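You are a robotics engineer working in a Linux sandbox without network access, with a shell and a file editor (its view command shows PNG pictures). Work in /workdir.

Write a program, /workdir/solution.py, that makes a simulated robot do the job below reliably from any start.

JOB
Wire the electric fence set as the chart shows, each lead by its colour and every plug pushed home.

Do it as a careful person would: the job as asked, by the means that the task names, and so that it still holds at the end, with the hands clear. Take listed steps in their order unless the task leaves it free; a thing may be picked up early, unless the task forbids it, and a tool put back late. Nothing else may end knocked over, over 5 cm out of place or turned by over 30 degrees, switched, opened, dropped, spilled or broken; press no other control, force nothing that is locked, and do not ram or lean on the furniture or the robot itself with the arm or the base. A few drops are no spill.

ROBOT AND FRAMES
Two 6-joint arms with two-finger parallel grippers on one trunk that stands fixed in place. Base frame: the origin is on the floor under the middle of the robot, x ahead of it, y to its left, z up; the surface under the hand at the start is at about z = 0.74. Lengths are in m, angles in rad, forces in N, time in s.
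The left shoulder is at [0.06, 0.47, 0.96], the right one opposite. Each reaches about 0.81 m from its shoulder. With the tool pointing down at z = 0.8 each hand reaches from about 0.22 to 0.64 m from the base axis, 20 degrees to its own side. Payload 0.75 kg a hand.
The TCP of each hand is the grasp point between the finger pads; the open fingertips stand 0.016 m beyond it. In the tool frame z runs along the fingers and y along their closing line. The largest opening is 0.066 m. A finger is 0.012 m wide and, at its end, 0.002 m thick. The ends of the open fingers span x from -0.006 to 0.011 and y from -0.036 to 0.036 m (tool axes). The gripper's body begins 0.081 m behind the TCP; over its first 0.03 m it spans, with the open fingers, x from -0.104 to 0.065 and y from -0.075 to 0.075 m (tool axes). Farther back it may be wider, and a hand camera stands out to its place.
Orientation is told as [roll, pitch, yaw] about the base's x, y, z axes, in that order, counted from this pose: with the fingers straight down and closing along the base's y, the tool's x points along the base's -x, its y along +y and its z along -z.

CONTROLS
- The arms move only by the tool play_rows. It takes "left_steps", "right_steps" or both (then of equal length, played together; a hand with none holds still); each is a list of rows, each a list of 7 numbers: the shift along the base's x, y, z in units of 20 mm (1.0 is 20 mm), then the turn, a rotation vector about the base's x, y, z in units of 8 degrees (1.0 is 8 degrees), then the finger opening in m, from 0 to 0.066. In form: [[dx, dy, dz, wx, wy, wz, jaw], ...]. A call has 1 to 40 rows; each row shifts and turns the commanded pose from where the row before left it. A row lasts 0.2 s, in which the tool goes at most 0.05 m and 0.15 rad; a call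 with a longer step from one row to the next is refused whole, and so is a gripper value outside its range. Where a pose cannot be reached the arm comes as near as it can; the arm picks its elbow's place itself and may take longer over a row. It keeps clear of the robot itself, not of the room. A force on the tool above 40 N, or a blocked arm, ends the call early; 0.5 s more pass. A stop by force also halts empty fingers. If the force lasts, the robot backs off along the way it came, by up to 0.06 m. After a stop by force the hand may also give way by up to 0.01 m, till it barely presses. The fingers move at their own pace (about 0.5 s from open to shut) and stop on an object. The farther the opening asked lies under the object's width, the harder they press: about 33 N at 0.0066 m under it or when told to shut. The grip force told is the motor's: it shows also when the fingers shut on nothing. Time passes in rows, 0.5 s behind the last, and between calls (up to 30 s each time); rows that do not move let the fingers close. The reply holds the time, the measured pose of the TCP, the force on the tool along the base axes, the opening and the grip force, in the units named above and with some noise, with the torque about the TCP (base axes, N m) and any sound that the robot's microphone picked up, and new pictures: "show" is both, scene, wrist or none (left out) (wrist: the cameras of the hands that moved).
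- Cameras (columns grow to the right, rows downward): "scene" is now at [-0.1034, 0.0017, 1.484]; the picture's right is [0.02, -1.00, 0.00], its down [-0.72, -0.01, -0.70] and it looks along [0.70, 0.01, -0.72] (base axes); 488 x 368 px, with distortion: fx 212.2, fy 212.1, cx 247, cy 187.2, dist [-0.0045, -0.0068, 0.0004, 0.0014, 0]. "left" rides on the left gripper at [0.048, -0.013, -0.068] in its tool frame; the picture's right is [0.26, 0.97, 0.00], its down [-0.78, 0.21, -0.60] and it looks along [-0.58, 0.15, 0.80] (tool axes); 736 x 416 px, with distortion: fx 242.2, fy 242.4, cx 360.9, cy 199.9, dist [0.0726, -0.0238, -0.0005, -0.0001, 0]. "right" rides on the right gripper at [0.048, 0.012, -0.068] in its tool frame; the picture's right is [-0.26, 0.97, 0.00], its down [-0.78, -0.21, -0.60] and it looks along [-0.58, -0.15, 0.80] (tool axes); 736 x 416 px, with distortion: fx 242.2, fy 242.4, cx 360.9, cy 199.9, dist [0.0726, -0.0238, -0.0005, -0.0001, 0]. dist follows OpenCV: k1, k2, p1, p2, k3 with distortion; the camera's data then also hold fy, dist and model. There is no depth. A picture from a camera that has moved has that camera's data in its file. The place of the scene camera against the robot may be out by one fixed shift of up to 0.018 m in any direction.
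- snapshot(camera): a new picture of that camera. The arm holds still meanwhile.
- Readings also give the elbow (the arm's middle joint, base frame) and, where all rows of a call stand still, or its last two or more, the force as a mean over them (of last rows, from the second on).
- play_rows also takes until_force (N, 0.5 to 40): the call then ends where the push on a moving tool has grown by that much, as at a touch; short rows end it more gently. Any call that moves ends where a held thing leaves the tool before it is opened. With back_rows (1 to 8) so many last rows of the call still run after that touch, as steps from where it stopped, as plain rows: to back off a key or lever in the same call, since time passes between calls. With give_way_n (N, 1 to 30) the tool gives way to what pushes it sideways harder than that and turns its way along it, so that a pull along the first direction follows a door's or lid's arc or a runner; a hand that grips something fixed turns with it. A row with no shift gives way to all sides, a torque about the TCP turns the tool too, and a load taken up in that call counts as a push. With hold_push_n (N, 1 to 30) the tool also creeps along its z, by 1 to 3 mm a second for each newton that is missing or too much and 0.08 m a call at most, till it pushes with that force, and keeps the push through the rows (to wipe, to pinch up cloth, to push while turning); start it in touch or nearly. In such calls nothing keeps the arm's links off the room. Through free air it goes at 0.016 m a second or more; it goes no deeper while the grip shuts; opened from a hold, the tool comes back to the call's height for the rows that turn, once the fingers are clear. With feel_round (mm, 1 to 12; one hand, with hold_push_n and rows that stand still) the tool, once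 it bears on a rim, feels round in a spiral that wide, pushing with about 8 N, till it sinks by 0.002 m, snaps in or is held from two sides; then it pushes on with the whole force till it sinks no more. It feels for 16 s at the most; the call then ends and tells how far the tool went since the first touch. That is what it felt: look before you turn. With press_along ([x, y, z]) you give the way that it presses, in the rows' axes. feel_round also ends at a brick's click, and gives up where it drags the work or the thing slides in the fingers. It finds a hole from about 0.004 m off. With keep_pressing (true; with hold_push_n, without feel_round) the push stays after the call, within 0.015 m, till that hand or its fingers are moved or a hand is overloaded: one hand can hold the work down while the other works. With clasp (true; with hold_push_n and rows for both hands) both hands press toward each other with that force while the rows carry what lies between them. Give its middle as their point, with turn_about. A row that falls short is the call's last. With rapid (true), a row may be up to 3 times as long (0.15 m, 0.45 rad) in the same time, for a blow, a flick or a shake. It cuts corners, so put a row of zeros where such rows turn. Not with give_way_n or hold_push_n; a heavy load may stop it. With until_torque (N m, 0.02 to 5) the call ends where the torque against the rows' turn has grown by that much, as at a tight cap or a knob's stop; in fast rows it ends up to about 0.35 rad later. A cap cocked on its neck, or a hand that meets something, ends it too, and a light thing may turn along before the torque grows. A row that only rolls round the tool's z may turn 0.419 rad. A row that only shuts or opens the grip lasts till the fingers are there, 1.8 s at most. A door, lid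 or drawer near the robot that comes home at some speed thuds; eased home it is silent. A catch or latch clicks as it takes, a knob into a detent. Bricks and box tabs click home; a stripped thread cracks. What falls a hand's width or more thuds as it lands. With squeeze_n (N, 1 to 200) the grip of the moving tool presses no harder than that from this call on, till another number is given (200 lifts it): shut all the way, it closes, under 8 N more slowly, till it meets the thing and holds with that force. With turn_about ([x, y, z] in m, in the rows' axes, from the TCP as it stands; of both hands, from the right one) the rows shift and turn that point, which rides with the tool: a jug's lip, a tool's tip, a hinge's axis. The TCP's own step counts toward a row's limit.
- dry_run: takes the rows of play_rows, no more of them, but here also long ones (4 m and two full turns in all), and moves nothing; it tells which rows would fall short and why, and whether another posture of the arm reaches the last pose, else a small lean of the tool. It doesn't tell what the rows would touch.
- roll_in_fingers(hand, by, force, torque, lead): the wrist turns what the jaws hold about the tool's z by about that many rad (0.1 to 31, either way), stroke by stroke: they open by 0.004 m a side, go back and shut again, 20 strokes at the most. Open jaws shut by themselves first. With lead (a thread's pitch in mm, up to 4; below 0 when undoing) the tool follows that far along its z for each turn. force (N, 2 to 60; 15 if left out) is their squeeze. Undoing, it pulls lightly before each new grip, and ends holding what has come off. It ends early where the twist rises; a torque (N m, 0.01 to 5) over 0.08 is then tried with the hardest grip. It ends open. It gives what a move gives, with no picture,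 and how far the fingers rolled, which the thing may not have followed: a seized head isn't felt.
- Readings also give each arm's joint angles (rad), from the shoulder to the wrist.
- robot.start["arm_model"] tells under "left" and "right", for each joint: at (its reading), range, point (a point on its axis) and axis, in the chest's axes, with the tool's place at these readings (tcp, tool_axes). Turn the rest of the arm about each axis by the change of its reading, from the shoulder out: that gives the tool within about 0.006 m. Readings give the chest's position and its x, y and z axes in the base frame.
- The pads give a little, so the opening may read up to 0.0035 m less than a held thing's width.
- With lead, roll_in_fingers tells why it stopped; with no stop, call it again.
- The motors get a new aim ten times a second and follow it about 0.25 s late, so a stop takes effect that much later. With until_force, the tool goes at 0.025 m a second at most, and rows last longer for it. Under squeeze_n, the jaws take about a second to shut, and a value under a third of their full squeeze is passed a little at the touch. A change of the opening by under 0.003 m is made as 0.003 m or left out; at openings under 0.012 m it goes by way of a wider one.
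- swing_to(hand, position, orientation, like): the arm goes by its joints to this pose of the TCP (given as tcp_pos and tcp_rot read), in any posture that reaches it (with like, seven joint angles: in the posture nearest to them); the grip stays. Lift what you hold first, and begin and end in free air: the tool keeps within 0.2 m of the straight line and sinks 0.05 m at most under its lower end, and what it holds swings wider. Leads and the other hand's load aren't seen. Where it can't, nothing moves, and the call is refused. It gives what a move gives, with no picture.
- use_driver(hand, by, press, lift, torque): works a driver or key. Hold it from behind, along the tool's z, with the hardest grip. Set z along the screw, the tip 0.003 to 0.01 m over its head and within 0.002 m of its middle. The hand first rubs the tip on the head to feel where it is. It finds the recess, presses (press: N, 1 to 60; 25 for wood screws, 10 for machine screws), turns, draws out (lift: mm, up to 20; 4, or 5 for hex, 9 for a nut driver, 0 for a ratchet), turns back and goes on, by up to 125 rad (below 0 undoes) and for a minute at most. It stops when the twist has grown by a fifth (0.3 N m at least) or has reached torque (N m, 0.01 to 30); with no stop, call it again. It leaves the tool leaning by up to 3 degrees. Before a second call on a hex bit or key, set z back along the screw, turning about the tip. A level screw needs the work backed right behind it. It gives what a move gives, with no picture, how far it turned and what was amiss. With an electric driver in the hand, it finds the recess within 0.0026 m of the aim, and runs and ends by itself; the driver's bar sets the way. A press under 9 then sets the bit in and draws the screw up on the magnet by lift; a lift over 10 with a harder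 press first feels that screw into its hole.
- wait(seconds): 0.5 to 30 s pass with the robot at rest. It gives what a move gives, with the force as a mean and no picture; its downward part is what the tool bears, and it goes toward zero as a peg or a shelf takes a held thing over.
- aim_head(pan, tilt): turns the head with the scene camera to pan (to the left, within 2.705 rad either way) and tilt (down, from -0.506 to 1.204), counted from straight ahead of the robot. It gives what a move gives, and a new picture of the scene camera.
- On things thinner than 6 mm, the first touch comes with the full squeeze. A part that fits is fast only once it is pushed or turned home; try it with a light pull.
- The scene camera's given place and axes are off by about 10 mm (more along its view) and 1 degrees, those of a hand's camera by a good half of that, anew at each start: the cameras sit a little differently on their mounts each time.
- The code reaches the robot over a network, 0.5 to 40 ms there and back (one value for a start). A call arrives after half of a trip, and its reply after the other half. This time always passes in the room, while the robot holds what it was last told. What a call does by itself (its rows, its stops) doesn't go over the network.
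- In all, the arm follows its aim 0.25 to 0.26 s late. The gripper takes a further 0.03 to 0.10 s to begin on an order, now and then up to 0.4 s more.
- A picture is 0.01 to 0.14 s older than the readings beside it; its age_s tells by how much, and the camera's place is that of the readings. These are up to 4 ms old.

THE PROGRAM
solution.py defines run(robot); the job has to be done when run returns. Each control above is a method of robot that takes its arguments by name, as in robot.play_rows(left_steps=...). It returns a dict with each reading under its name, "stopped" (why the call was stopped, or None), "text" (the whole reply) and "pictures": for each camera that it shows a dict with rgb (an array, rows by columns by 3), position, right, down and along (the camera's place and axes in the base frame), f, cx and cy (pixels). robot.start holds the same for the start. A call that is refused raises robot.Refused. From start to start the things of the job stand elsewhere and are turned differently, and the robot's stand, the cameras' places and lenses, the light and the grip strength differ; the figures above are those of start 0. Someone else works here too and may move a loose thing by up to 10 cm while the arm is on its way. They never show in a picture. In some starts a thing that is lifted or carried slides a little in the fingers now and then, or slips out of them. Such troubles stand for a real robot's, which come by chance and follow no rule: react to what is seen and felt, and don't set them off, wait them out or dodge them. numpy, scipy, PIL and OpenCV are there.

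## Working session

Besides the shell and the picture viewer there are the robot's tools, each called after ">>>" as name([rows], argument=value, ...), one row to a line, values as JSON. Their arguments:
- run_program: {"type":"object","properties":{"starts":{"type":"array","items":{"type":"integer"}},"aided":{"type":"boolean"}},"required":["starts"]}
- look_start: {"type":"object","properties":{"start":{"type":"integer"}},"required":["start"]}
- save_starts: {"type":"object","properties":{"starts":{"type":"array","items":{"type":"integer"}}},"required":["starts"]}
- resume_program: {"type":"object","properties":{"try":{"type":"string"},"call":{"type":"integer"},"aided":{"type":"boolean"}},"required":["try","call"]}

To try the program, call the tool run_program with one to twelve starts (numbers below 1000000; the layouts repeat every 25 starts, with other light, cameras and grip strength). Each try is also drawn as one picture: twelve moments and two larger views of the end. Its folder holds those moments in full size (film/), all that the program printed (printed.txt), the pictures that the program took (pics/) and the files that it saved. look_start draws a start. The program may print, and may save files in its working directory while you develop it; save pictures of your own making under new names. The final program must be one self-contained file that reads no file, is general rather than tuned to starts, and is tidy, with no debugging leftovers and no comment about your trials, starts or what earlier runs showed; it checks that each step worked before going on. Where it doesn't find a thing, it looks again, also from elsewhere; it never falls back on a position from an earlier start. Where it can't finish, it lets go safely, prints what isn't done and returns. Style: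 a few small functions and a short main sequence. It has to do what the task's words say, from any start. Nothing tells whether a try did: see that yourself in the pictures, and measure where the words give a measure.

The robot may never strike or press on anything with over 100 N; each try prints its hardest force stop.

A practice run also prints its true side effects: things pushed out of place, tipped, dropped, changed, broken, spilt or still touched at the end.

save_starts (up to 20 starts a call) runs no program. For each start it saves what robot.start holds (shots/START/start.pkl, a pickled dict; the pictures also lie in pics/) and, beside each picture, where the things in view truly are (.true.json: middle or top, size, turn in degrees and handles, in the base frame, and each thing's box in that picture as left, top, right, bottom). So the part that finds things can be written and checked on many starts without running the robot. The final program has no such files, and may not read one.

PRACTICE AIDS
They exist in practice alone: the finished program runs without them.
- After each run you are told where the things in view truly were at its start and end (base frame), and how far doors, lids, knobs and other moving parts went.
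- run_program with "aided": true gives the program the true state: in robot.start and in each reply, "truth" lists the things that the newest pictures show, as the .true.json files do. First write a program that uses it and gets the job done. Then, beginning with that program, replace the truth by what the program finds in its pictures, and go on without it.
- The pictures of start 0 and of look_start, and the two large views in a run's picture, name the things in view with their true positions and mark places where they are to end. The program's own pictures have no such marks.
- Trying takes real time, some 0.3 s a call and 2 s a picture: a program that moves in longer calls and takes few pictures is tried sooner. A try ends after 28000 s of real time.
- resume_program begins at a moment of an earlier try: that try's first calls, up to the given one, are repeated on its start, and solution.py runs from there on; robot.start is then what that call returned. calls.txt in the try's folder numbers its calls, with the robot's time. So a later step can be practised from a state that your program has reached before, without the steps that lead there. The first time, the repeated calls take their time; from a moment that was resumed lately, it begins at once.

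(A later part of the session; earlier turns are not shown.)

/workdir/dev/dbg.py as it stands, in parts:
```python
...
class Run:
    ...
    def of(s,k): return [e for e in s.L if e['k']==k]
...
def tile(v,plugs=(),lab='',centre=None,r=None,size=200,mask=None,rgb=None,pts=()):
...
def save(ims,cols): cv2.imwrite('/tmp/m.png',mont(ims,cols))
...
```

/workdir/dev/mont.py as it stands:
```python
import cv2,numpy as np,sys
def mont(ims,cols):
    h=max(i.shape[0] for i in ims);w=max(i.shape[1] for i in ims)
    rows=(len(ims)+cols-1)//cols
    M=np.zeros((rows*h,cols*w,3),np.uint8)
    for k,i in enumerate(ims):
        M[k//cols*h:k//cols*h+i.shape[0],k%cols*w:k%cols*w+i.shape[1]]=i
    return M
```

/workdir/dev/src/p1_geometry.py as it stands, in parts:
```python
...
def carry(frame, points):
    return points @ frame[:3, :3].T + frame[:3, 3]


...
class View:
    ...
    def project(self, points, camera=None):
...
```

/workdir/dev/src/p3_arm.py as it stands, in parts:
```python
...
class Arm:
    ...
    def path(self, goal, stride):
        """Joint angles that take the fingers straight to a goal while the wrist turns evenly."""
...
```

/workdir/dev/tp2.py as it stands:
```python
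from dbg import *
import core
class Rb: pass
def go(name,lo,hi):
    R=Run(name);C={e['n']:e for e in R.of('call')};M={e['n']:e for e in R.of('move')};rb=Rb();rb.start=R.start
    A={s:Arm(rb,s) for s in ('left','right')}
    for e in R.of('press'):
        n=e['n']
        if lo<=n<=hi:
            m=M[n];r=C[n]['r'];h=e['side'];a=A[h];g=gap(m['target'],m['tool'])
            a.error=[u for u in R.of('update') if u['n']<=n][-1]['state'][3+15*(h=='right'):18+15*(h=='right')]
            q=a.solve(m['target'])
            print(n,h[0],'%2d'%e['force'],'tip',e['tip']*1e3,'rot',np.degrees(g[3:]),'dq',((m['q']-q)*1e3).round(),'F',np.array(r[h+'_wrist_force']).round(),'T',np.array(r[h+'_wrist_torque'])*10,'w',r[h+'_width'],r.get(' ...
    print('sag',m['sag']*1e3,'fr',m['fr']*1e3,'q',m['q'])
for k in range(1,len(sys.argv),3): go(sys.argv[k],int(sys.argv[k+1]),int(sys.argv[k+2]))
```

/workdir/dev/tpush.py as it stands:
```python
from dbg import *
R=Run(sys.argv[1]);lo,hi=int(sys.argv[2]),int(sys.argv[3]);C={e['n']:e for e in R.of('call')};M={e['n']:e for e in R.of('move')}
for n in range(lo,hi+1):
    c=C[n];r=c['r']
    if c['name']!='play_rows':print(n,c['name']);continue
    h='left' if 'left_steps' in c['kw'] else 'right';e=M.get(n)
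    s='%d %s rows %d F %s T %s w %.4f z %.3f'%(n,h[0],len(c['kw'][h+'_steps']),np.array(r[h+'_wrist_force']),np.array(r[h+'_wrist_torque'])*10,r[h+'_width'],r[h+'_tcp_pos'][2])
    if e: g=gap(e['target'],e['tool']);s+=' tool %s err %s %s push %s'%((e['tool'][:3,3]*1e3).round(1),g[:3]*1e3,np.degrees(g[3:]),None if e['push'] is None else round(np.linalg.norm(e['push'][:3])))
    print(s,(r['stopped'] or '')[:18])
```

View /tmp/m.png

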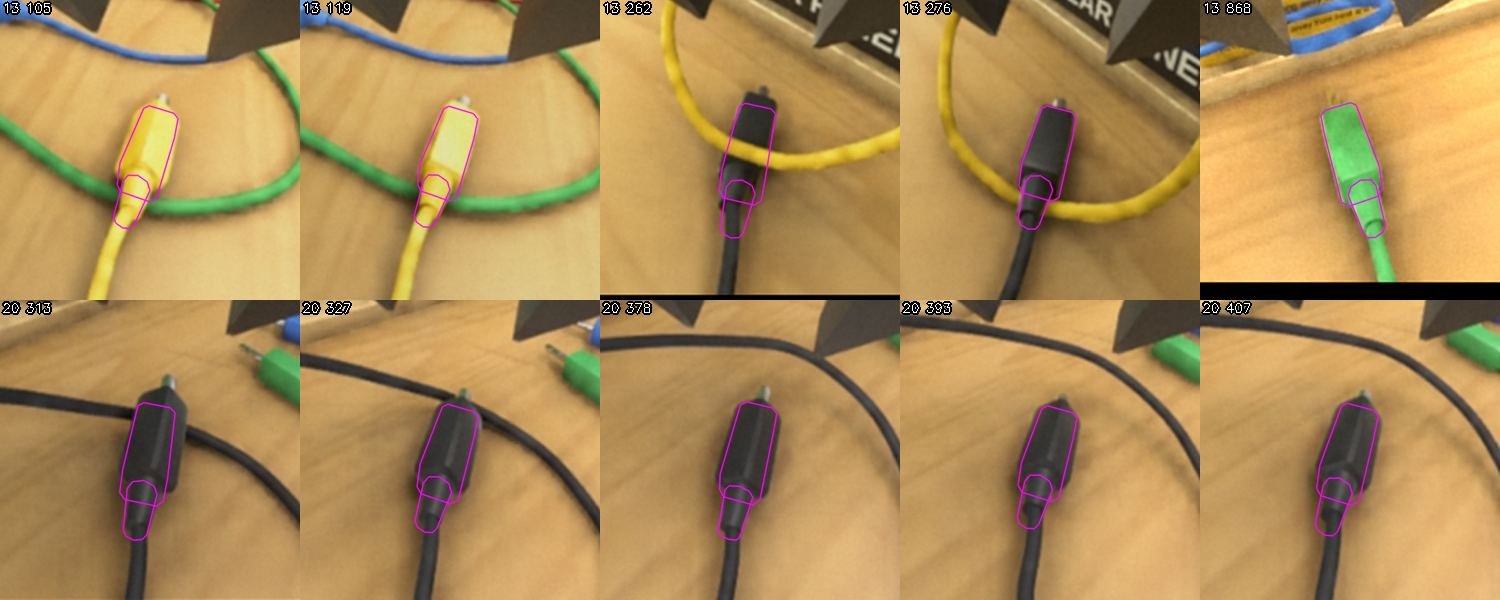

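```bash
cd /workdir/dev; python3 tpush.py 20_start20 284 305 | cut -c1-200; python3 tp2.py 20_start20 284 300;  python3 tpush.py 20_start20 444 456 | cut -c1-200; python3 - <<'E'
from dbg import *
R=Run('20_start20');C={e['n']:e for e in R.of('call')}
for n in (294,295,296,450,451): print(n,C[n]['r']['text'][:600],'\n')
E
```

```text
284 l rows 5 F [ 3.5 -4.7 -3.6] T [-0.1 -0.5  0.2] w 0.0117 z 0.805 tool [500.1 -32.5 802.4] err [-1.5  0.2 -3.2] [ 0.   0.1 -0.2] push None 
285 l rows 3 F [-1.5  1.1 -0.9] T [-0.1 -1.  -0.5] w 0.0117 z 0.811 tool [507.4 -32.2 809.3] err [1.8 0.4 3.7] [-0.2 -0.2  0.1] push None 
286 l rows 3 F [ 6.8 -9.5 -1.9] T [1.2 1.6 1.3] w 0.0117 z 0.808 tool [507.7 -32.2 804.9] err [ 0.1  0.5 -0.7] [0.2 0.1 0.2] push None 
287 l rows 3 F [ 1.9 -2.2 -1.9] T [-0.4 -0.1  0. ] w 0.0117 z 0.806 tool [507.8 -31.9 803.5] err [-0.8  0.7 -2.1] [0.1 0.1 0. ] push None 
288 l rows 3 F [-6.8  8.2 -1.2] T [-1.7 -2.  -1.2] w 0.0117 z 0.809 tool [509.4 -32.9 807.1] err [-0.2 -0.2  1.5] [-0.   0.  -0.1] push None 
289 l rows 3 F [-6.   9.2  0.3] T [-1.7  0.2 -1. ] w 0.0117 z 0.809 tool [512.  -31.8 807.3] err [1.4 0.9 1.7] [-0.  -0.1 -0. ] push None 
290 l rows 2 F [-11.3  14.6   1.5] T [-1.9 -2.  -1.5] w 0.0117 z 0.807 tool [514.7 -34.6 805.8] err [-0.4 -1.8  0.2] [-0.2 -0.3 -0.2] push 0 
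291 l rows 12 F [ 1.  -7.5 -8. ] T [-1.4  0.1 -1.7] w 0.0117 z 0.805 tool [516.  -30.9 802.2] err [ 1.3  1.9 -3.4] [-0.1  0.2  0. ] push 4 
292 l rows 11 F [-12.6   7.1  -3.1] T [-0.3  1.8 -0.6] w 0.0120 z 0.816 tool [529.9 -29.1 814.1] err [14.   2.5 10.6] [-1.2 -0.6  0.9] push 6 
293 l rows 11 F [-18.7   9.9  -5.6] T [-0.5 -1.8 -1.9] w 0.0117 z 0.819 tool [535.8 -25.  816.7] err [5.8 3.8 2.2] [-0.2 -0.1  0.1] push 8 
294 l rows 10 F [ 4.4 -6.2  0.3] T [2.8 1.5 0.7] w 0.0117 z 0.823 stopped in row 3 (
295 l rows 11 F [-8.7 11.3  0.2] T [-3.1 -1.  -0.8] w 0.0117 z 0.824 stopped in row 8 (
296 l rows 11 F [-0.2 -0.2  0.6] T [-2.8 -0.6 -0.6] w 0.0117 z 0.833 stopped in row 3 (
297 l rows 11 F [-17.1  -0.8  -7.1] T [-0.3  0.5 -0.7] w 0.0117 z 0.823 tool [534.9 -41.6 820.7] err [ -0.5 -12.7   6.5] [-2.8 -1.1 -1. ] push 15 
298 l rows 10 F [ 4.4 -7.   1.2] T [2.5 1.1 1.1] w 0.0117 z 0.834 stopped in row 4 (
299 l rows 11 F [ 5.6 -7.  -1.1] T [1.3 1.4 0.5] w 0.0117 z 0.829 stopped in row 6 (
300 l rows 12 F [ 3.7 -5.5  0.6] T [2.6 0.6 1. ] w 0.0117 z 0.833 stopped in row 5 (
301 l rows 11 F [-4.9  4.4 -3.4] T [-2.5 -0.7 -0.6] w 0.0117 z 0.823 tool [535.2 -29.9 821. ] err [ 0.5 -1.   6.5] [-0.3 -0.3  0.2] push 1 
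302 l rows 3 F [ 7.7 -9.3 -3.2] T [-0.3  0.9  0.5] w 0.0177 z 0.822 
303 l rows 4 F [ 13.7 -18.1  -4.7] T [1.9 1.9 1.2] w 0.0177 z 0.815 tool [518.8 -28.3 812.4] err [-0.   0.6 -0.7] [0.2 0.  0.4] push 0 
304 l rows 3 F [  8.6 -11.1  -1. ] T [0.2 1.2 0.7] w 0.0000 z 0.815 
305 l rows 3 F [-3.5  3.5 -0.2] T [0.2 1.1 0.4] w 0.0180 z 0.815 
291 l  4 tip [ 1.4  2.7 -2.9] rot [-0.1  0.2  0. ] dq [-5.  3.  5.  5. -8. -3.] F [ 1. -8. -8.] T [-1.4  0.1 -1.7] w 0.0117 
292 l  6 tip [15.5 -0.1 11.4] rot [-1.2 -0.6  0.9] dq [-20.   7. -44.  13.  11. -13.] F [-13.   7.  -3.] T [-0.3  1.8 -0.6] w 0.012 
293 l  8 tip [21.2  3.2  3.2] rot [-0.2 -0.1  0.1] dq [-12.  -2.  -3.   8.  -2. -13.] F [-19.  10.  -6.] T [-0.5 -1.8 -1.9] w 0.0117 
297 l 15 tip [ 21.  -15.    3.4] rot [-2.8 -1.1 -1. ] dq [  7.   0.  -7.   8. -45.   6.] F [-17.  -1.  -7.] T [-0.3  0.5 -0.7] w 0.0117 
sag [  0.1 -24.6  -8.2   1.1   0.1  -0.9] fr [ 3.  16.5  5.7  1.9  1.4  4.4] q [ 0.9  1.1  0.7 -0.4  0.8  1.2]
444 l rows 5 F [-3.7  5.8 -2.1] T [-1.1 -1.3 -0.8] w 0.0117 z 0.809 tool [496.4 -32.6 807.3] err [0.1 0.6 1. ] [ 0.1 -0.1 -0.4] push None 
445 l rows 3 F [ 0.1  0.6 -0.5] T [1.4 0.  0.1] w 0.0117 z 0.808 tool [501.8 -35.9 805.3] err [ 0.5 -1.3  4.3] [-0.3 -0.2 -0.1] push None 
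446 l rows 3 F [-1.2  1.8 -1.6] T [-0.1  0.7  0.2] w 0.0117 z 0.804 tool [505.6 -34.5 800.6] err [ 0.2  0.1 -0.4] [ 0.1  0.1 -0.1] push None 
447 l rows 4 F [-10.9  14.4   2.6] T [-2.2 -1.8 -1.2] w 0.0117 z 0.804 tool [515.2 -35.5 802. ] err [ 0.3 -0.8  0.9] [-0.2 -0.2 -0.2] push 0 
448 l rows 12 F [-7.4  1.  -2.5] T [2.  0.7 0.9] w 0.0120 z 0.806 tool [517.1 -34.8 804.2] err [ 1.8 -0.2  3.1] [-0.3  0.   0.4] push 4 
449 l rows 11 F [-4.8 -2.  -5.3] T [-0.1 -0.1 -1.4] w 0.0117 z 0.806 tool [521.1 -33.3 803.8] err [4.  1.4 2.8] [-0.6 -0.5  0. ] push 4 
450 l rows 11 F [  8.3 -10.9   1.9] T [2.  0.2 2.1] w 0.0120 z 0.808 stopped in row 9 (
451 l rows 10 F [-11.9  16.2   2.1] T [-1.7 -1.7 -1.1] w 0.0120 z 0.811 stopped in row 3 (
452 l rows 3 F [ 5.4 -5.5 -0.8] T [0.7 1.6 0.8] w 0.0258 z 0.812 
453 l rows 6 F [ 0.5  0.2 -1.2] T [-2.2 -2.  -1.3] w 0.0258 z 0.854 tool [505.1 -38.  851.7] err [-2.3 -3.8 -3.9] [-0.4 -0.2  0.1] push None 
454 l rows 4 F [  8.9 -11.8  -1.2] T [0.4 1.5 0.7] w 0.0258 z 0.877 tool [505.7 -38.  875. ] err [ 0.7 -0.  -0. ] [-0.4 -0.2  0.4] push None 
455 l rows 12 F [ 0.3  0.1 -1.3] T [-2.7 -0.6 -0.4] w 0.0258 z 0.914 tool [414.1  31.4 911. ] err [-0.4 -2.8  1. ] [-0.3 -0.3  0.1] push None 
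456 snapshot
294 time: 497.1
left_tcp_pos: [0.5338, -0.0243, 0.8226]
left_tcp_rot: [-0.309, -0.52, 0.179]
left_wrist_force: [4.4, -6.2, 0.3]
left_wrist_torque: [0.28, 0.15, 0.07]
left_width: 0.0117
left_gripper_force: 33.0
left_joint angles: [0.883, 1.061, 0.0, 0.733, -0.361, 0.841, 1.152]
left_elbow: [0.2451, 0.2449, 1.054]
right_tcp_pos: [0.3284, -0.4701, 0.9961]
right_tcp_rot: [0.002, 0.014, 0.004]
right_wrist_force: [-0.3, -0.2, 0.8]
right_wrist_torque: [0.04, 0.0, 0.0]
right_width: 0.0258
right_gripper_force: 0.0
right_joint angles: [-0.002, -0.264, 0.0, 2.068, 0.002, 1.353, -0.007]
right_elbow: [0.0389,  

295 time: 499.1
left_tcp_pos: [0.5334, -0.0286, 0.8236]
left_tcp_rot: [-0.332, -0.522, 0.192]
left_wrist_force: [-8.7, 11.3, 0.2]
left_wrist_torque: [-0.31, -0.1, -0.08]
left_width: 0.0117
left_gripper_force: 32.8
left_joint angles: [0.887, 1.063, 0.0, 0.731, -0.363, 0.826, 1.164]
left_elbow: [0.244, 0.2437, 1.054]
right_tcp_pos: [0.3284, -0.4701, 0.9961]
right_tcp_rot: [0.002, 0.014, 0.004]
right_wrist_force: [-0.3, 0.0, -0.2]
right_wrist_torque: [0.0, -0.02, -0.02]
right_width: 0.0258
right_gripper_force: 0.0
right_joint angles: [-0.002, -0.264, 0.0, 2.068, 0.002, 1.353, -0.007]
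right_elbow: [0. 

296 time: 500.2
left_tcp_pos: [0.5337, -0.0364, 0.8326]
left_tcp_rot: [-0.351, -0.509, 0.19]
left_wrist_force: [-0.2, -0.2, 0.6]
left_wrist_torque: [-0.28, -0.06, -0.06]
left_width: 0.0117
left_gripper_force: 32.6
left_joint angles: [0.888, 1.08, 0.0, 0.668, -0.325, 0.857, 1.133]
left_elbow: [0.2449, 0.243, 1.0489]
right_tcp_pos: [0.3284, -0.4701, 0.9961]
right_tcp_rot: [0.002, 0.014, 0.004]
right_wrist_force: [-1.6, 0.3, 0.0]
right_wrist_torque: [-0.01, 0.02, 0.01]
right_width: 0.0258
right_gripper_force: 0.1
right_joint angles: [-0.002, -0.264, 0.0, 2.068, 0.002, 1.353, -0.007]
right_elbow: [0.0 

450 time: 757.5
left_tcp_pos: [0.5209, -0.0298, 0.8081]
left_tcp_rot: [-0.309, -0.529, 0.192]
left_wrist_force: [8.3, -10.9, 1.9]
left_wrist_torque: [0.2, 0.02, 0.21]
left_width: 0.012
left_gripper_force: 32.0
left_joint angles: [0.913, 1.063, 0.0, 0.782, -0.415, 0.806, 1.234]
left_elbow: [0.238, 0.2399, 1.0542]
right_tcp_pos: [0.3288, -0.4704, 0.9963]
right_tcp_rot: [0.002, 0.014, 0.003]
right_wrist_force: [-0.8, 0.5, -0.5]
right_wrist_torque: [0.02, 0.01, -0.01]
right_width: 0.0258
right_gripper_force: 0.2
right_joint angles: [-0.003, -0.264, 0.0, 2.066, 0.002, 1.353, -0.007]
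right_elbow: [0.040 

451 time: 758.6
left_tcp_pos: [0.5177, -0.0283, 0.8111]
left_tcp_rot: [-0.316, -0.544, 0.188]
left_wrist_force: [-11.9, 16.2, 2.1]
left_wrist_torque: [-0.17, -0.17, -0.11]
left_width: 0.012
left_gripper_force: 32.8
left_joint angles: [0.916, 1.031, 0.0, 0.841, -0.445, 0.77, 1.258]
left_elbow: [0.2351, 0.241, 1.063]
right_tcp_pos: [0.3288, -0.4704, 0.9963]
right_tcp_rot: [0.002, 0.014, 0.003]
right_wrist_force: [0.5, 0.3, 0.1]
right_wrist_torque: [0.0, -0.01, 0.01]
right_width: 0.0258
right_gripper_force: 0.1
right_joint angles: [-0.003, -0.264, 0.0, 2.066, 0.002, 1.353, -0.007]
right_elbow: [0.040 
```

```bash
cd /workdir; for s in 0 3 7 13 18 20; do echo == $s; cat runs/017_start$s/log.txt 2>/dev/null | grep -i -E "push|OK|FAIL|snap" | cut -c1-200 | head -14; done
```

```text
== 0
100|190    push True 2:2.7 4:5.0 6:8.6 8:9.8 0:9.7 [0.4 -2.1][-0.1 -1.2]
312|524    push True 2:2.1 4:2.4 6:4.4 8:5.0 8:4.9 10:5.3 12:6.8 14:9.6 0:8.6 [0.3 -1.5][0.6 -3.4]
368|597    push True 2:1.5 4:2.1 6:3.9 8:5.4 8:5.3 10:7.9 12:9.6 0:9.8 [-1.2 -1.9][0.2 -1.6]
431|684    push True 2:1.9 4:4.0 6:5.2 8:7.7 8:9.6 0:9.4 [-0.4 -2.0][-0.3 -2.7]
473|765    push True 2:4.2 4:6.8 6:8.5 8:9.6 8:10.9 10:13.8 0:14.1 [-0.7 -0.9][-1.2 -0.2]
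518|832    push True 2:4.2 4:7.9 6:9.2 8:12.9 0:12.4 [0.3 -1.6][0.3 -0.9]
562|897    push True 2:3.7 4:7.0 6:8.6 8:9.6 8:10.4 10:11.4 12:14.6 0:14.1 [0.3 -1.1][0.3 -0.9]
601|955    push True 2:0.2 4:1.1 6:0.8 8:7.5 8:9.8 10:13.6 0:13.5 [-0.2 -1.2][-0.4 -0.2]
737|1211    push True 2:3.7 4:6.7 6:7.9 8:9.6 8:9.8 10:12.2 0:12.3 [-0.2 -1.1][0.5 -0.7]
795|1293    push True 2:3.2 4:4.6 6:8.0 8:10.3 8:10.6 10:13.7 0:13.4 [0.3 -1.0][-0.4 -1.7]
== 3
77|145    push True 2:-0.2 4:-0.3 6:0.0 8:3.8 8:7.1 0:6.8 [0.2 -1.0][0.2 -1.4]
135|216    * snap  force on the tool passed its limit at 40 N 
136|217    push True 2:0.3 4:-0.0 6:0.4 8:4.4 8:4.7 10:5.4 12:6.9 0:8.0 8:11.5 10:12.9 0:14.2 [-0.7 0.2][-0.4 5.3]
223|338    push False 2:1.4 4:0.7 6:2.0 8:5.3 8:6.3 10:7.1 12:6.9 14:7.0 16:8.8 0:8.8 8:10.4 10:11.1 12:11.6 14:12.3 0:12.7 8:12.0 10:12.0 12:12.1 14:13.0 16:14.1 18:16.4 0:17.1 8:16.3 10:16.6 12:17.2
287|424    push True 2:1.6 4:3.5 6:4.5 8:6.1 8:6.9 10:9.2 0:8.9 [-0.3 -2.9][0.4 -3.3]
344|498    push True 2:1.8 4:2.2 6:2.4 8:5.2 8:6.4 10:9.3 0:9.3 [-1.3 -3.0][-0.1 -3.3]
388|565    push True 2:3.8 4:4.4 6:7.3 8:8.4 8:8.8 10:9.9 12:13.1 0:13.6 [-0.6 -0.9][-0.6 -2.2]
437|631    push True 2:0.8 4:4.9 6:7.7 8:9.1 8:9.8 10:9.8 0:9.8 8:15.4 10:17.7 0:17.9 [0.2 -2.6][-0.6 9.3]
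478|684    push True 2:6.9 4:9.7 6:11.8 8:14.8 0:14.1 [-0.5 -1.1][-0.4 -1.5]
539|763    push True 2:3.7 4:5.7 6:7.2 8:7.0 8:7.7 10:9.7 12:10.0 14:12.5 0:13.2 [-0.1 -0.5][-0.1 -2.4]
588|834    push True 2:2.6 4:4.4 6:6.1 8:9.4 8:10.8 10:13.6 0:14.0 [0.4 -0.7][0.6 -0.3]
677|966    push False 2:1.2 4:1.3 6:5.6 8:6.8 8:6.6 10:7.1 12:7.2 14:8.1 0:8.6 8:12.6 0:11.7 0:12.5 0:12.4 -2:11.1 -4:9.4 -6:1.0 -8:-9.9 [0.3 -2.3][24.9 -5.7]
720|1034    push True 2:4.2 4:7.5 6:9.8 8:11.7 8:11.6 10:14.4 0:14.1 [0.4 -1.2][-0.0 -0.8]
== 7
120|216    push True 2:2.4 4:2.9 6:2.8 8:4.9 8:5.1 10:7.6 12:8.8 14:10.4 0:9.7 [0.2 -3.8][-0.0 -3.5]
197|325    push False 2:1.7 4:2.2 6:2.3 8:3.2 8:3.9 10:4.3 12:4.5 0:3.8 8:4.1 10:4.5 12:5.0 0:3.9 8:4.8 10:4.8 12:4.5 14:4.9 0:4.4 8:4.0 10:4.5 12:5.4 0:3.7 -2:3.7 -4:3.5 -6:0.7 -8:-3.2 [-1.1 -1.8][2.
279|446    push False 2:1.8 4:1.7 6:2.8 8:3.9 8:4.9 10:5.8 12:8.7 14:10.8 16:13.6 0:14.7 8:16.8 10:17.1 12:17.7 14:18.6 0:17.5 8:17.9 10:18.4 0:16.0 8:18.3 10:18.1 0:16.5 -2:9.0 -4:3.0 -6:-4.3 [-1.2 -
326|524    push True 2:2.2 4:1.9 6:2.4 8:3.2 8:3.6 10:4.6 12:9.1 14:11.3 0:11.2 [0.5 -0.4][-0.0 -3.0]
498|782    push True 2:0.6 4:1.1 6:1.4 8:5.0 8:6.5 10:8.3 12:8.9 14:10.1 0:9.5 [-1.0 0.7][0.2 0.1]
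555|860    push True 2:0.1 4:1.8 6:4.3 8:5.8 8:7.2 0:7.4 [-1.5 -1.4][-0.9 -0.6]
605|929    push True 2:4.7 4:7.8 6:8.9 8:9.5 8:9.6 10:9.8 0:9.3 8:16.8 0:16.1 [0.1 -2.6][-0.4 6.0]
652|1001    push True 2:3.6 4:5.2 6:8.3 8:9.5 8:11.5 10:13.4 0:13.1 [0.7 -0.8][0.3 -1.2]
699|1078    push True 2:4.2 4:7.4 6:9.9 8:14.6 0:14.3 [-0.2 -0.9][-0.3 -0.8]
774|1200    push True 2:3.3 4:3.9 6:6.5 8:8.7 8:9.3 10:11.4 12:14.0 0:12.9 [-0.0 0.5][-0.4 -0.9]
839|1315    push True 2:3.2 4:6.0 6:7.7 8:9.2 8:12.3 10:14.1 0:14.4 [0.0 0.1][0.5 -0.1]
972|1507    push True 2:5.7 4:8.8 6:13.8 8:14.3 0:14.5 [-0.6 -1.2][0.3 -0.8]
== 13
81|152    push True 2:1.2 4:1.4 6:5.1 8:9.5 0:9.0 [-0.4 -0.7][0.2 0.0]
201|306    push False 2:2.5 4:3.2 6:3.7 8:4.1 8:3.4 10:4.5 12:5.3 0:5.8 8:10.0 10:11.6 0:11.9 8:13.8 10:13.8 12:14.6 0:15.3 8:15.6 0:16.1 -2:15.1 -4:13.3 -6:4.8 -8:-7.0 [-1.3 -4.0][-4.3 -10.9]
471|683    push False 2:3.6 4:3.4 6:3.3 8:3.5 8:3.6 10:3.3 12:3.9 14:5.0 16:5.6 0:4.9 8:5.4 10:5.1 12:6.4 14:5.9 16:7.0 0:6.5 8:16.6 10:17.3 0:16.7 8:17.4 0:15.5 -2:14.2 -4:9.7 -6:3.2 -8:-5.5 [-0.7 -1
770|1120    push True 2:1.7 4:2.6 6:2.7 8:6.0 8:6.7 10:7.1 12:10.3 0:10.3 [-0.6 -1.2][-0.3 -3.1]
930|1329    push True 2:1.6 4:3.9 6:6.1 8:9.2 0:8.6 [-1.1 -1.7][0.0 -1.8]
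1125|1582    push True 2:1.1 4:1.1 6:6.0 8:10.7 0:9.8 [-1.6 -3.6][0.5 -3.9]
1165|1643    push True 2:4.6 4:7.7 6:9.0 8:13.0 0:12.9 [0.1 -1.5][0.8 -0.8]
1241|1735    push False 2:2.4 4:2.7 6:2.6 8:2.5 8:7.5 10:8.3 0:7.9 8:16.0 0:18.4 0:18.0 8:18.9 0:18.6 -2:7.8 -4:-12.7 [0.8 -1.0][37.3 29.2]
1536|2414    push True 2:3.5 4:6.4 6:8.9 8:12.3 0:11.9 [0.5 -2.3][0.3 -1.7]
1636|2559    push True 2:4.5 4:5.1 6:6.4 8:6.9 8:6.3 10:7.9 12:8.8 14:12.8 16:15.6 0:15.3 [-0.8 -1.0][-0.7 -3.9]
1736|2699    push True 2:4.6 4:7.9 6:12.4 8:13.8 0:13.6 [-1.6 1.0][-2.3 1.4]
1778|2764    * snap  force on the tool passed its limit at 40 N 
1779|2765    push True 2:3.8 4:7.2 6:9.0 8:9.9 8:10.3 10:10.8 12:12.0 0:13.9 [-0.9 -1.6][-0.8 -0.6]
== 18
93|169    push True 2:2.3 4:4.5 6:5.9 8:9.6 0:9.5 [-0.1 -1.9][0.6 -2.5]
238|389    push True 2:3.1 4:4.1 6:4.5 8:4.5 8:4.6 10:7.8 12:8.7 14:10.9 16:12.8 0:12.9 [-0.3 -2.8][-0.6 -6.4]
296|488    push True 2:1.6 4:3.9 6:4.8 8:8.5 0:9.0 [-0.6 -2.2][0.5 -2.0]
366|612    push True 2:1.7 4:4.4 6:5.2 8:7.5 8:8.5 0:8.9 [-0.7 -0.3][1.0 -0.2]
444|714    push True 2:2.0 4:3.2 6:6.4 8:7.9 8:7.8 10:7.8 12:7.8 14:7.8 16:8.0 0:7.8 8:8.5 10:9.1 12:9.3 14:9.1 16:9.3 18:9.9 20:10.1 0:10.0 8:10.5 10:11.0 12:13.8 0:14.3 [-0.4 -0.9][-0.4 3.4]
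484|771    push True 2:4.2 4:8.4 6:11.2 8:13.4 0:14.0 [0.2 -0.6][0.5 -0.8]
563|879    push True 2:4.4 4:7.5 6:9.0 8:9.2 8:10.3 10:10.2 12:10.2 14:12.2 16:14.0 0:14.0 [-0.7 -1.1][0.4 -1.3]
613|952    push True 2:2.6 4:6.4 6:8.4 8:9.2 8:10.9 10:11.1 12:12.6 14:13.3 0:13.6 [-0.2 -2.5][-0.1 -2.1]
700|1076    push True 2:3.7 4:7.2 6:8.1 8:9.1 8:11.3 10:13.9 0:14.1 [0.6 -1.0][0.9 -0.8]
755|1159    push True 2:3.2 4:3.6 6:4.9 8:7.1 8:8.3 10:8.4 12:9.6 14:10.0 16:10.3 0:10.8 8:10.5 10:10.9 12:12.8 0:12.5 [-0.0 -1.3][0.1 0.2]
== 20
98|165    push True 2:1.4 4:1.8 6:2.3 8:4.9 8:5.7 10:9.4 0:9.5 [-1.7 -2.7][-0.4 -2.7]
419|740    push True 2:1.8 4:2.0 6:5.0 8:8.2 8:9.1 0:9.6 [-1.2 1.3][0.7 1.3]
712|1373    push True 2:2.2 4:5.8 6:7.0 8:9.2 8:10.9 0:10.6 [0.9 -1.6][0.6 -0.9]
754|1433    push True 2:3.6 4:6.5 6:7.7 8:9.6 8:11.1 10:14.1 0:13.4 [1.4 -1.6][0.5 -1.9]
797|1493    push True 2:4.0 4:6.9 6:9.4 8:9.1 8:9.7 10:12.2 12:14.0 0:14.2 [0.0 -0.5][0.4 -1.6]
844|1567    push True 2:2.2 4:4.0 6:6.5 8:8.3 8:10.0 10:10.3 12:12.7 14:14.3 0:14.0 [-0.3 -3.1][-0.1 -3.1]
885|1629    push True 2:4.7 4:6.6 6:10.4 8:14.1 0:13.4 [0.9 0.4][0.7 -0.8]
934|1714    push True 2:2.4 4:3.9 6:6.6 8:8.9 8:9.4 10:10.6 12:12.0 14:13.8 0:12.9 [0.9 0.2][0.8 1.0]
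```

```bash
cd /workdir; for s in 0 18 7 20; do echo == $s; cat runs/017_start$s/log.txt 2>/dev/null | grep -v -E "survey|snap" | cut -c1-130 | grep -E "miss|MISS|probe|touch|held|lead|push" | sed -e 's/push True.*\[\(.*\)\]\[.*/push True/' | head -48; done
```

```text
== 0
76|164    battery CHARGE held [-1.1 -0.7 13.2] 30.0 touch -1.3 [-2.4 -3.8]
83|172    MISS 2:1.0 4:1.7 6:2.1 8:2.1 [-1.2 -0.2][-0.3 -0.0]
90|180    MISS 2:0.5 4:0.8 6:0.4 8:1.1 [-0.4 0.3][0.5 0.1]
100|190    push True
141|264    panel OUT held [-2.5 -1.0 12.9] 31.1 touch 2.9 [0.9 -5.4]
148|272    MISS 2:-3.4 4:-2.8 6:-3.2 8:-2.6 [-2.6 -5.5][-3.2 -8.1]
155|280    MISS 2:-3.0 4:-3.2 6:-2.4 8:-2.7 [-2.0 -4.2][-2.4 -7.2]
162|287    MISS 2:-1.5 4:-2.1 6:-1.7 8:-1.6 [-0.6 -0.2][-0.4 -0.8]
179|313    panel OUT held [-2.1 -0.9 12.6] 30.8 touch -0.2 [-4.0 -5.9]
190|325    MISS 2:0.5 4:1.0 6:0.8 8:0.3 [-1.3 -0.3][-0.7 -0.9]
197|332    MISS 2:0.6 4:0.6 6:0.8 8:0.5 [-1.0 -1.2][-1.0 -1.5]
206|342    MISS 2:-0.3 4:-0.0 6:0.0 8:0.2 [-2.3 -3.0][-3.6 -6.3]
yellow lead: the pin did not find the socket
yellow lead: a pose is out of reach
yellow lead: the plug is not square in the fingers
284|493    panel OUT held [-1.2 -1.2 10.7] 29.7 touch 0.9 [-1.2 -2.3]
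293|503    MISS 2:1.1 4:1.4 6:1.6 8:1.6 [-0.7 -1.3][0.4 -2.2]
300|511    MISS 2:0.7 4:0.5 6:0.8 8:0.5 [0.3 -0.7][0.6 -1.6]
312|524    push True
341|568    battery LOAD held [-3.3 -0.8 12.7] 30.9 touch 0.4 [-1.7 -2.8]
349|576    MISS 2:0.6 4:0.8 6:1.4 8:1.4 [-0.9 -1.8][-0.4 -0.9]
357|585    MISS 2:0.5 4:0.2 6:0.6 8:0.2 [-1.4 -1.1][-1.7 -2.6]
368|597    push True
398|647    energizer POWER held [-6.5 -0.6 12.1] 30.5 touch -0.5 [-4.9 -3.3]
407|657    MISS 2:1.2 4:1.2 6:1.0 8:1.3 [-0.2 -1.5][-0.7 -0.2]
418|669    MISS 2:0.2 4:-0.3 6:0.7 8:0.7 [-1.8 -2.5][-3.9 -4.5]
431|684    push True
463|755    energizer FENCE held [0.2 1.0 15.1] 36.9 touch 2.9 [1.5 -1.4]
473|765    push True
510|823    arrester IN held [-4.4 0.4 13.9] 30.4 touch 1.2 [2.6 -3.3]
518|832    push True
550|883    arrester OUT held [-2.8 0.4 14.5] 30.9 touch 1.4 [1.7 -4.3]
562|897    push True
591|944    tester FENCE held [-2.9 0.8 14.5] 26.8 touch 3.4 [0.8 -3.0]
601|955    push True
green lead: a pose is out of reach
green lead: a pose is out of reach
green lead: a pose is out of reach
727|1200    tester GROUND held [-7.0 0.4 14.0] 31.1 touch 2.5 [0.1 -3.8]
737|1211    push True
769|1264    energizer GROUND held [0.7 0.7 14.8] 30.0 touch 2.2 [3.6 -2.1]
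776|1272    MISS 2:0.7 4:0.9 6:0.8 8:0.7 [1.4 0.1][2.0 -0.6]
785|1282    MISS 2:-0.9 4:-0.5 6:-0.3 8:-0.0 [2.6 -3.6][5.5 -5.0]
795|1293    push True
== 18
69|143    battery CHARGE held [-2.8 -0.5 12.8] 29.9 touch 1.3 [0.7 -2.4]
76|151    MISS 2:1.6 4:1.8 6:1.5 8:1.5 [0.8 -0.9][0.8 -1.4]
84|159    MISS 2:0.9 4:0.7 6:1.0 8:0.8 [-0.9 -0.4][-0.7 -0.6]
93|169    push True
138|246    panel OUT held [4.5 -0.6 13.5] 30.0 touch 2.6 [1.0 -6.0]
145|255    MISS 2:0.1 4:-0.1 6:0.4 8:0.4 [-1.3 -1.8][-0.8 -4.4]
155|266    MISS 2:1.5 4:0.9 6:1.5 8:1.4 [0.5 -1.4][0.8 -1.6]
yellow lead: stopped in row 1 (left hand): the force on the tool passed its limit at 44 N (the readings are from after the stop); 
225|374    panel OUT held [-11.8 0.4 11.0] 29.6 touch 7.3 [-0.3 2.4]
238|389    push True
270|459    battery LOAD held [-0.9 -0.7 13.0] 35.3 touch 2.5 [-3.4 -1.9]
279|469    MISS 2:0.4 4:0.1 6:0.6 8:0.1 [-1.2 -1.3][-1.6 -1.9]
286|477    MISS 2:0.6 4:1.1 6:1.2 8:1.2 [-0.7 -0.1][-0.7 0.7]
296|488    push True
black lead: the fingers missed the plug
356|602    energizer POWER held [-9.9 -0.6 12.0] 37.0 touch 3.2 [0.0 -2.0]
366|612    push True
400|667    arrester IN held [-2.3 0.4 14.5] 31.0 touch 1.6 [-0.0 -1.8]
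411|679    MISS 2:-0.3 4:-0.0 6:-0.5 8:-0.5 [2.0 -1.0][1.5 -1.8]
444|714    push True 2:2.0 4:3.2 6:6.4 8:7.9 8:7.8 10:7.8 12:7.8 14:7.8 16:8.0 0:7.8 8:8.5 10:9.1 12:9.3 14:9.1 16:9.3 18:9.9 20:1
476|762    energizer FENCE held [-3.0 0.1 13.3] 29.8 touch 1.3 [2.0 -3.7]
484|771    push True
blue lead: stopped in row 7 (right hand): the force on the tool passed its limit at 40 N (the readings are from after the stop); t
530|844    arrester OUT held [-1.9 0.2 15.2] 30.6 touch 1.8 [1.1 -1.4]
539|854    MISS 2:-0.2 4:-0.1 6:0.3 8:0.5 [2.0 -4.5][1.7 -6.8]
550|866    MISS 2:0.3 4:0.4 6:0.3 8:-0.0 [-0.3 -1.8][-1.5 -5.1]
563|879    push True
599|937    tester FENCE held [-0.6 0.3 13.9] 31.5 touch 1.4 [-2.6 -4.6]
613|952    push True
647|1015    energizer GROUND held [-3.1 -0.4 12.9] 30.1 touch 1.2 [-5.6 0.1]
656|1025    MISS 2:1.1 4:0.8 6:0.6 8:0.6 [-1.1 -0.9][-1.3 -2.0]
663|1032    MISS 2:1.4 4:1.1 6:1.4 8:1.4 [-0.4 0.4][-0.9 0.3]
671|1041    MISS 2:-0.0 4:0.4 6:-0.0 8:-0.3 [-3.9 -1.3][-6.8 -3.6]
687|1063    energizer GROUND held [-2.5 -0.3 12.7] 29.4 touch 1.1 [-2.2 -0.2]
700|1076    push True
734|1138    tester GROUND held [-2.1 0.3 13.9] 29.9 touch 1.5 [-0.4 -2.8]
755|1159    push True 2:3.2 4:3.6 6:4.9 8:7.1 8:8.3 10:8.4 12:9.6 14:10.0 16:10.3 0:10.8 8:10.5 10:10.9 12:12.8 0:12.5 [-0.0 -1.3]
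== 7
90|180    battery CHARGE held [-3.1 -0.1 13.0] 34.9 touch 0.8 [0.2 -2.5]
97|190    MISS 2:1.5 4:1.8 6:2.0 8:2.5 [-0.5 -0.8][-0.5 -0.9]
104|198    MISS 2:-0.0 4:1.2 6:0.6 8:1.2 [-0.5 -1.3][0.4 -0.8]
120|216    push True
149|274    panel OUT held [5.8 0.1 13.1] 28.9 touch 3.8 [0.0 -6.9]
158|284    MISS 2:-3.2 4:-3.7 6:-3.1 8:-2.5 [-0.1 -4.0][0.3 -7.5]
165|292    MISS 2:-3.3 4:-3.4 6:-2.8 8:-2.3 [0.3 -6.2][-0.6 -10.2]
197|325    push False 2:1.7 4:2.2 6:2.3 8:3.2 8:3.9 10:4.3 12:4.5 0:3.8 8:4.1 10:4.5 12:5.0 0:3.9 8:4.8 10:4.8 12:4.5 14:4.9 0:4.4
yellow lead: the plug would not go home
229|390    panel OUT held [-7.7 -0.1 12.2] 30.1 touch 3.8 [-0.5 -7.0]
237|399    MISS 2:-1.9 4:-0.4 6:0.1 8:1.6 [-0.7 -6.7][-1.2 -13.6]
279|446    push False 2:1.8 4:1.7 6:2.8 8:3.9 8:4.9 10:5.8 12:8.7 14:10.8 16:13.6 0:14.7 8:16.8 10:17.1 12:17.7 14:18.6 0:17.5 8:1
yellow lead: the plug would not go home
311|507    panel OUT held [-8.4 -1.4 10.8] 33.2 touch 9.4 [1.4 1.0]
326|524    push True
360|588    battery LOAD held [-1.0 -0.3 15.0] 37.2 touch 3.5 [-0.9 -0.1]
369|598    MISS 2:-2.1 4:-2.0 6:-1.8 8:-2.0 [-2.6 -4.1][-1.8 -8.5]
379|609    MISS 2:-1.5 4:-1.7 6:-1.7 8:-1.9 [-4.2 -4.2][-5.2 -6.2]
388|619    MISS 2:-1.8 4:-1.7 6:-1.3 8:-1.4 [-4.1 -6.9][-5.1 -9.7]
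404|647    battery LOAD held [-1.2 -0.4 15.0] 37.7 touch 1.9 [0.7 -8.4]
412|656    MISS 2:0.1 4:-0.3 6:-0.1 8:-0.3 [-1.1 -7.5][0.8 -15.3]
419|665    MISS 2:-0.2 4:-0.2 6:0.5 8:1.2 [0.5 -5.8][2.3 -8.7]
430|677    MISS 2:0.9 4:1.5 6:0.8 8:0.8 [0.7 -6.1][0.3 -10.5]
black lead: the pin did not find the socket
471|752    battery LOAD held [-4.5 -0.5 12.7] 30.9 touch 2.6 [-0.9 -1.4]
482|764    MISS 2:1.0 4:1.2 6:1.1 8:1.2 [0.2 -0.6][0.3 -1.4]
498|782    push True
527|829    energizer POWER held [0.1 -0.0 12.9] 29.5 touch 3.6 [0.2 -7.2]
534|837    MISS 2:-2.1 4:-1.9 6:-2.1 8:-1.8 [-2.2 -7.0][-2.9 -9.6]
543|847    MISS 2:-1.8 4:-1.6 6:-1.6 8:-1.5 [-2.5 -5.5][-5.5 -11.7]
555|860    push True
586|908    energizer FENCE held [-2.0 -0.7 13.8] 30.4 touch 1.2 [-0.6 -5.9]
605|929    push True
640|987    arrester IN held [-4.2 0.5 14.0] 31.0 touch 1.6 [2.3 -5.5]
652|1001    push True
687|1065    arrester OUT held [-2.9 0.7 14.1] 30.6 touch 1.7 [3.3 -3.7]
699|1078    push True
blue lead: stopped in row 10 (right hand): the force on the tool passed its limit at 40 N (the readings are from after the stop); 
762|1188    tester FENCE held [-0.0 0.9 14.5] 32.5 touch 3.0 [0.8 -4.7]
774|1200    push True
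828|1303    energizer GROUND held [-2.6 -0.4 13.2] 29.9 touch 0.8 [0.1 -0.2]
839|1315    push True
green lead: the plug is not where it was
875|1377    tester GROUND held [19.1 3.0 15.3] 33.6 touch -2.1 [1.9 -2.8]
882|1385    MISS 2:-0.3 4:-0.3 6:-0.1 8:0.3 [2.2 -1.2][2.5 -2.2]
893|1398    MISS 2:-0.1 4:-0.1 6:0.1 8:0.2 [1.9 -2.3][2.0 -3.3]
903|1408    MISS 2:-0.3 4:0.3 6:0.2 8:0.2 [3.1 -4.4][3.1 -5.8]
919|1433    tester GROUND held [19.2 2.9 15.1] 33.4 touch -2.2 [4.1 -3.7]
== 20
68|133    battery CHARGE held [-1.1 -0.8 13.8] 29.9 touch 0.8 [-3.9 -2.7]
77|143    MISS 2:-0.1 4:0.4 6:0.4 8:0.8 [-2.6 -1.3][-2.7 -0.9]
88|155    MISS 2:-0.1 4:0.3 6:0.3 8:0.3 [-0.5 -0.9][0.0 -1.7]
98|165    push True
128|214    panel OUT held [-5.5 -0.9 11.6] 30.0 touch 1.1 [-1.9 -3.6]
135|222    MISS 2:0.5 4:0.7 6:1.5 8:2.0 [-2.6 -2.3][-2.4 -7.6]
yellow lead: stopped in row 3 (left hand): the force on the tool passed its limit at 40 N (the readings are from after the stop); 
yellow lead: no loose plug was found
yellow lead: the plug is not where it was
yellow lead: no loose plug was found
yellow lead: no loose plug was found
yellow lead: no loose plug was found
yellow lead: the plug is not where it was
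yellow lead: no loose plug was found
yellow lead: no loose plug was found
397|716    battery LOAD held [-6.0 -0.8 12.5] 30.3 touch 1.5 [-1.5 -2.8]
406|726    MISS 2:0.5 4:0.7 6:0.9 8:1.0 [-2.4 -1.3][-2.1 -2.0]
419|740    push True
black lead: a pose is out of reach
black lead: a pose is out of reach
black lead: a pose is out of reach
black lead: a pose is out of reach
black lead: a pose is out of reach
black lead: a pose is out of reach
black lead: a pose is out of reach
black lead: a pose is out of reach
black lead: a pose is out of reach
703|1363    arrester IN held [-3.8 0.2 14.6] 31.2 touch 2.6 [1.2 -8.9]
712|1373    push True
742|1421    energizer FENCE held [-1.9 0.2 14.3] 30.7 touch 0.6 [2.7 -3.1]
754|1433    push True
784|1479    arrester OUT held [-4.8 0.6 14.3] 31.6 touch 2.6 [2.8 -2.1]
797|1493    push True
828|1549    tester FENCE held [-4.3 0.5 14.3] 31.3 touch 0.5 [-0.1 -3.3]
844|1567    push True
877|1620    energizer GROUND held [-3.6 0.2 13.3] 30.1 touch 1.3 [5.7 -4.3]
885|1629    push True
914|1692    tester GROUND held [2.1 0.1 18.2] 35.5 touch 0.9 [-1.9 -6.5]
921|1700    MISS 2:0.9 4:1.2 6:1.8 8:1.6 [0.6 -2.5][-0.0 -2.0]
934|1714    push True
Not done: the yellow lead is not in panel OUT.
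Not done: the black lead is not in energizer POWER.
```

```bash
cd /workdir/dev; cat > /tmp/a.py <<'E'
import sys;sys.path.insert(0,'/workdir/dev')
from dbg import *
R=Run('20_start13');ims=[]
for e in R.of('held'):
    if e['n']<440: continue
    v=R.V[e['view']];c=v.project(carry(e['tool'],np.array([.008,0,.008])));g=e['grip']
    ims.append(tile(v,[e['tool']@np.linalg.inv(g)],'%d %s t%.0f'%(v.n,(g[:3,3]*1e3).round(),np.degrees(np.arcsin(g[0,2]))),c,70,size=250))
for e in R.of('pick'):
    if e['n'] in range(500,610) or e['n'] in range(860,880):
        v=R.V[e['n']];c=v.project(e['plug'][:3,3]);ims.append(tile(v,[e['plug']],'hover %d'%v.n,c,70,size=250))
save(ims,5)
E
python3 /tmp/a.py
```

```text
(no output)
```

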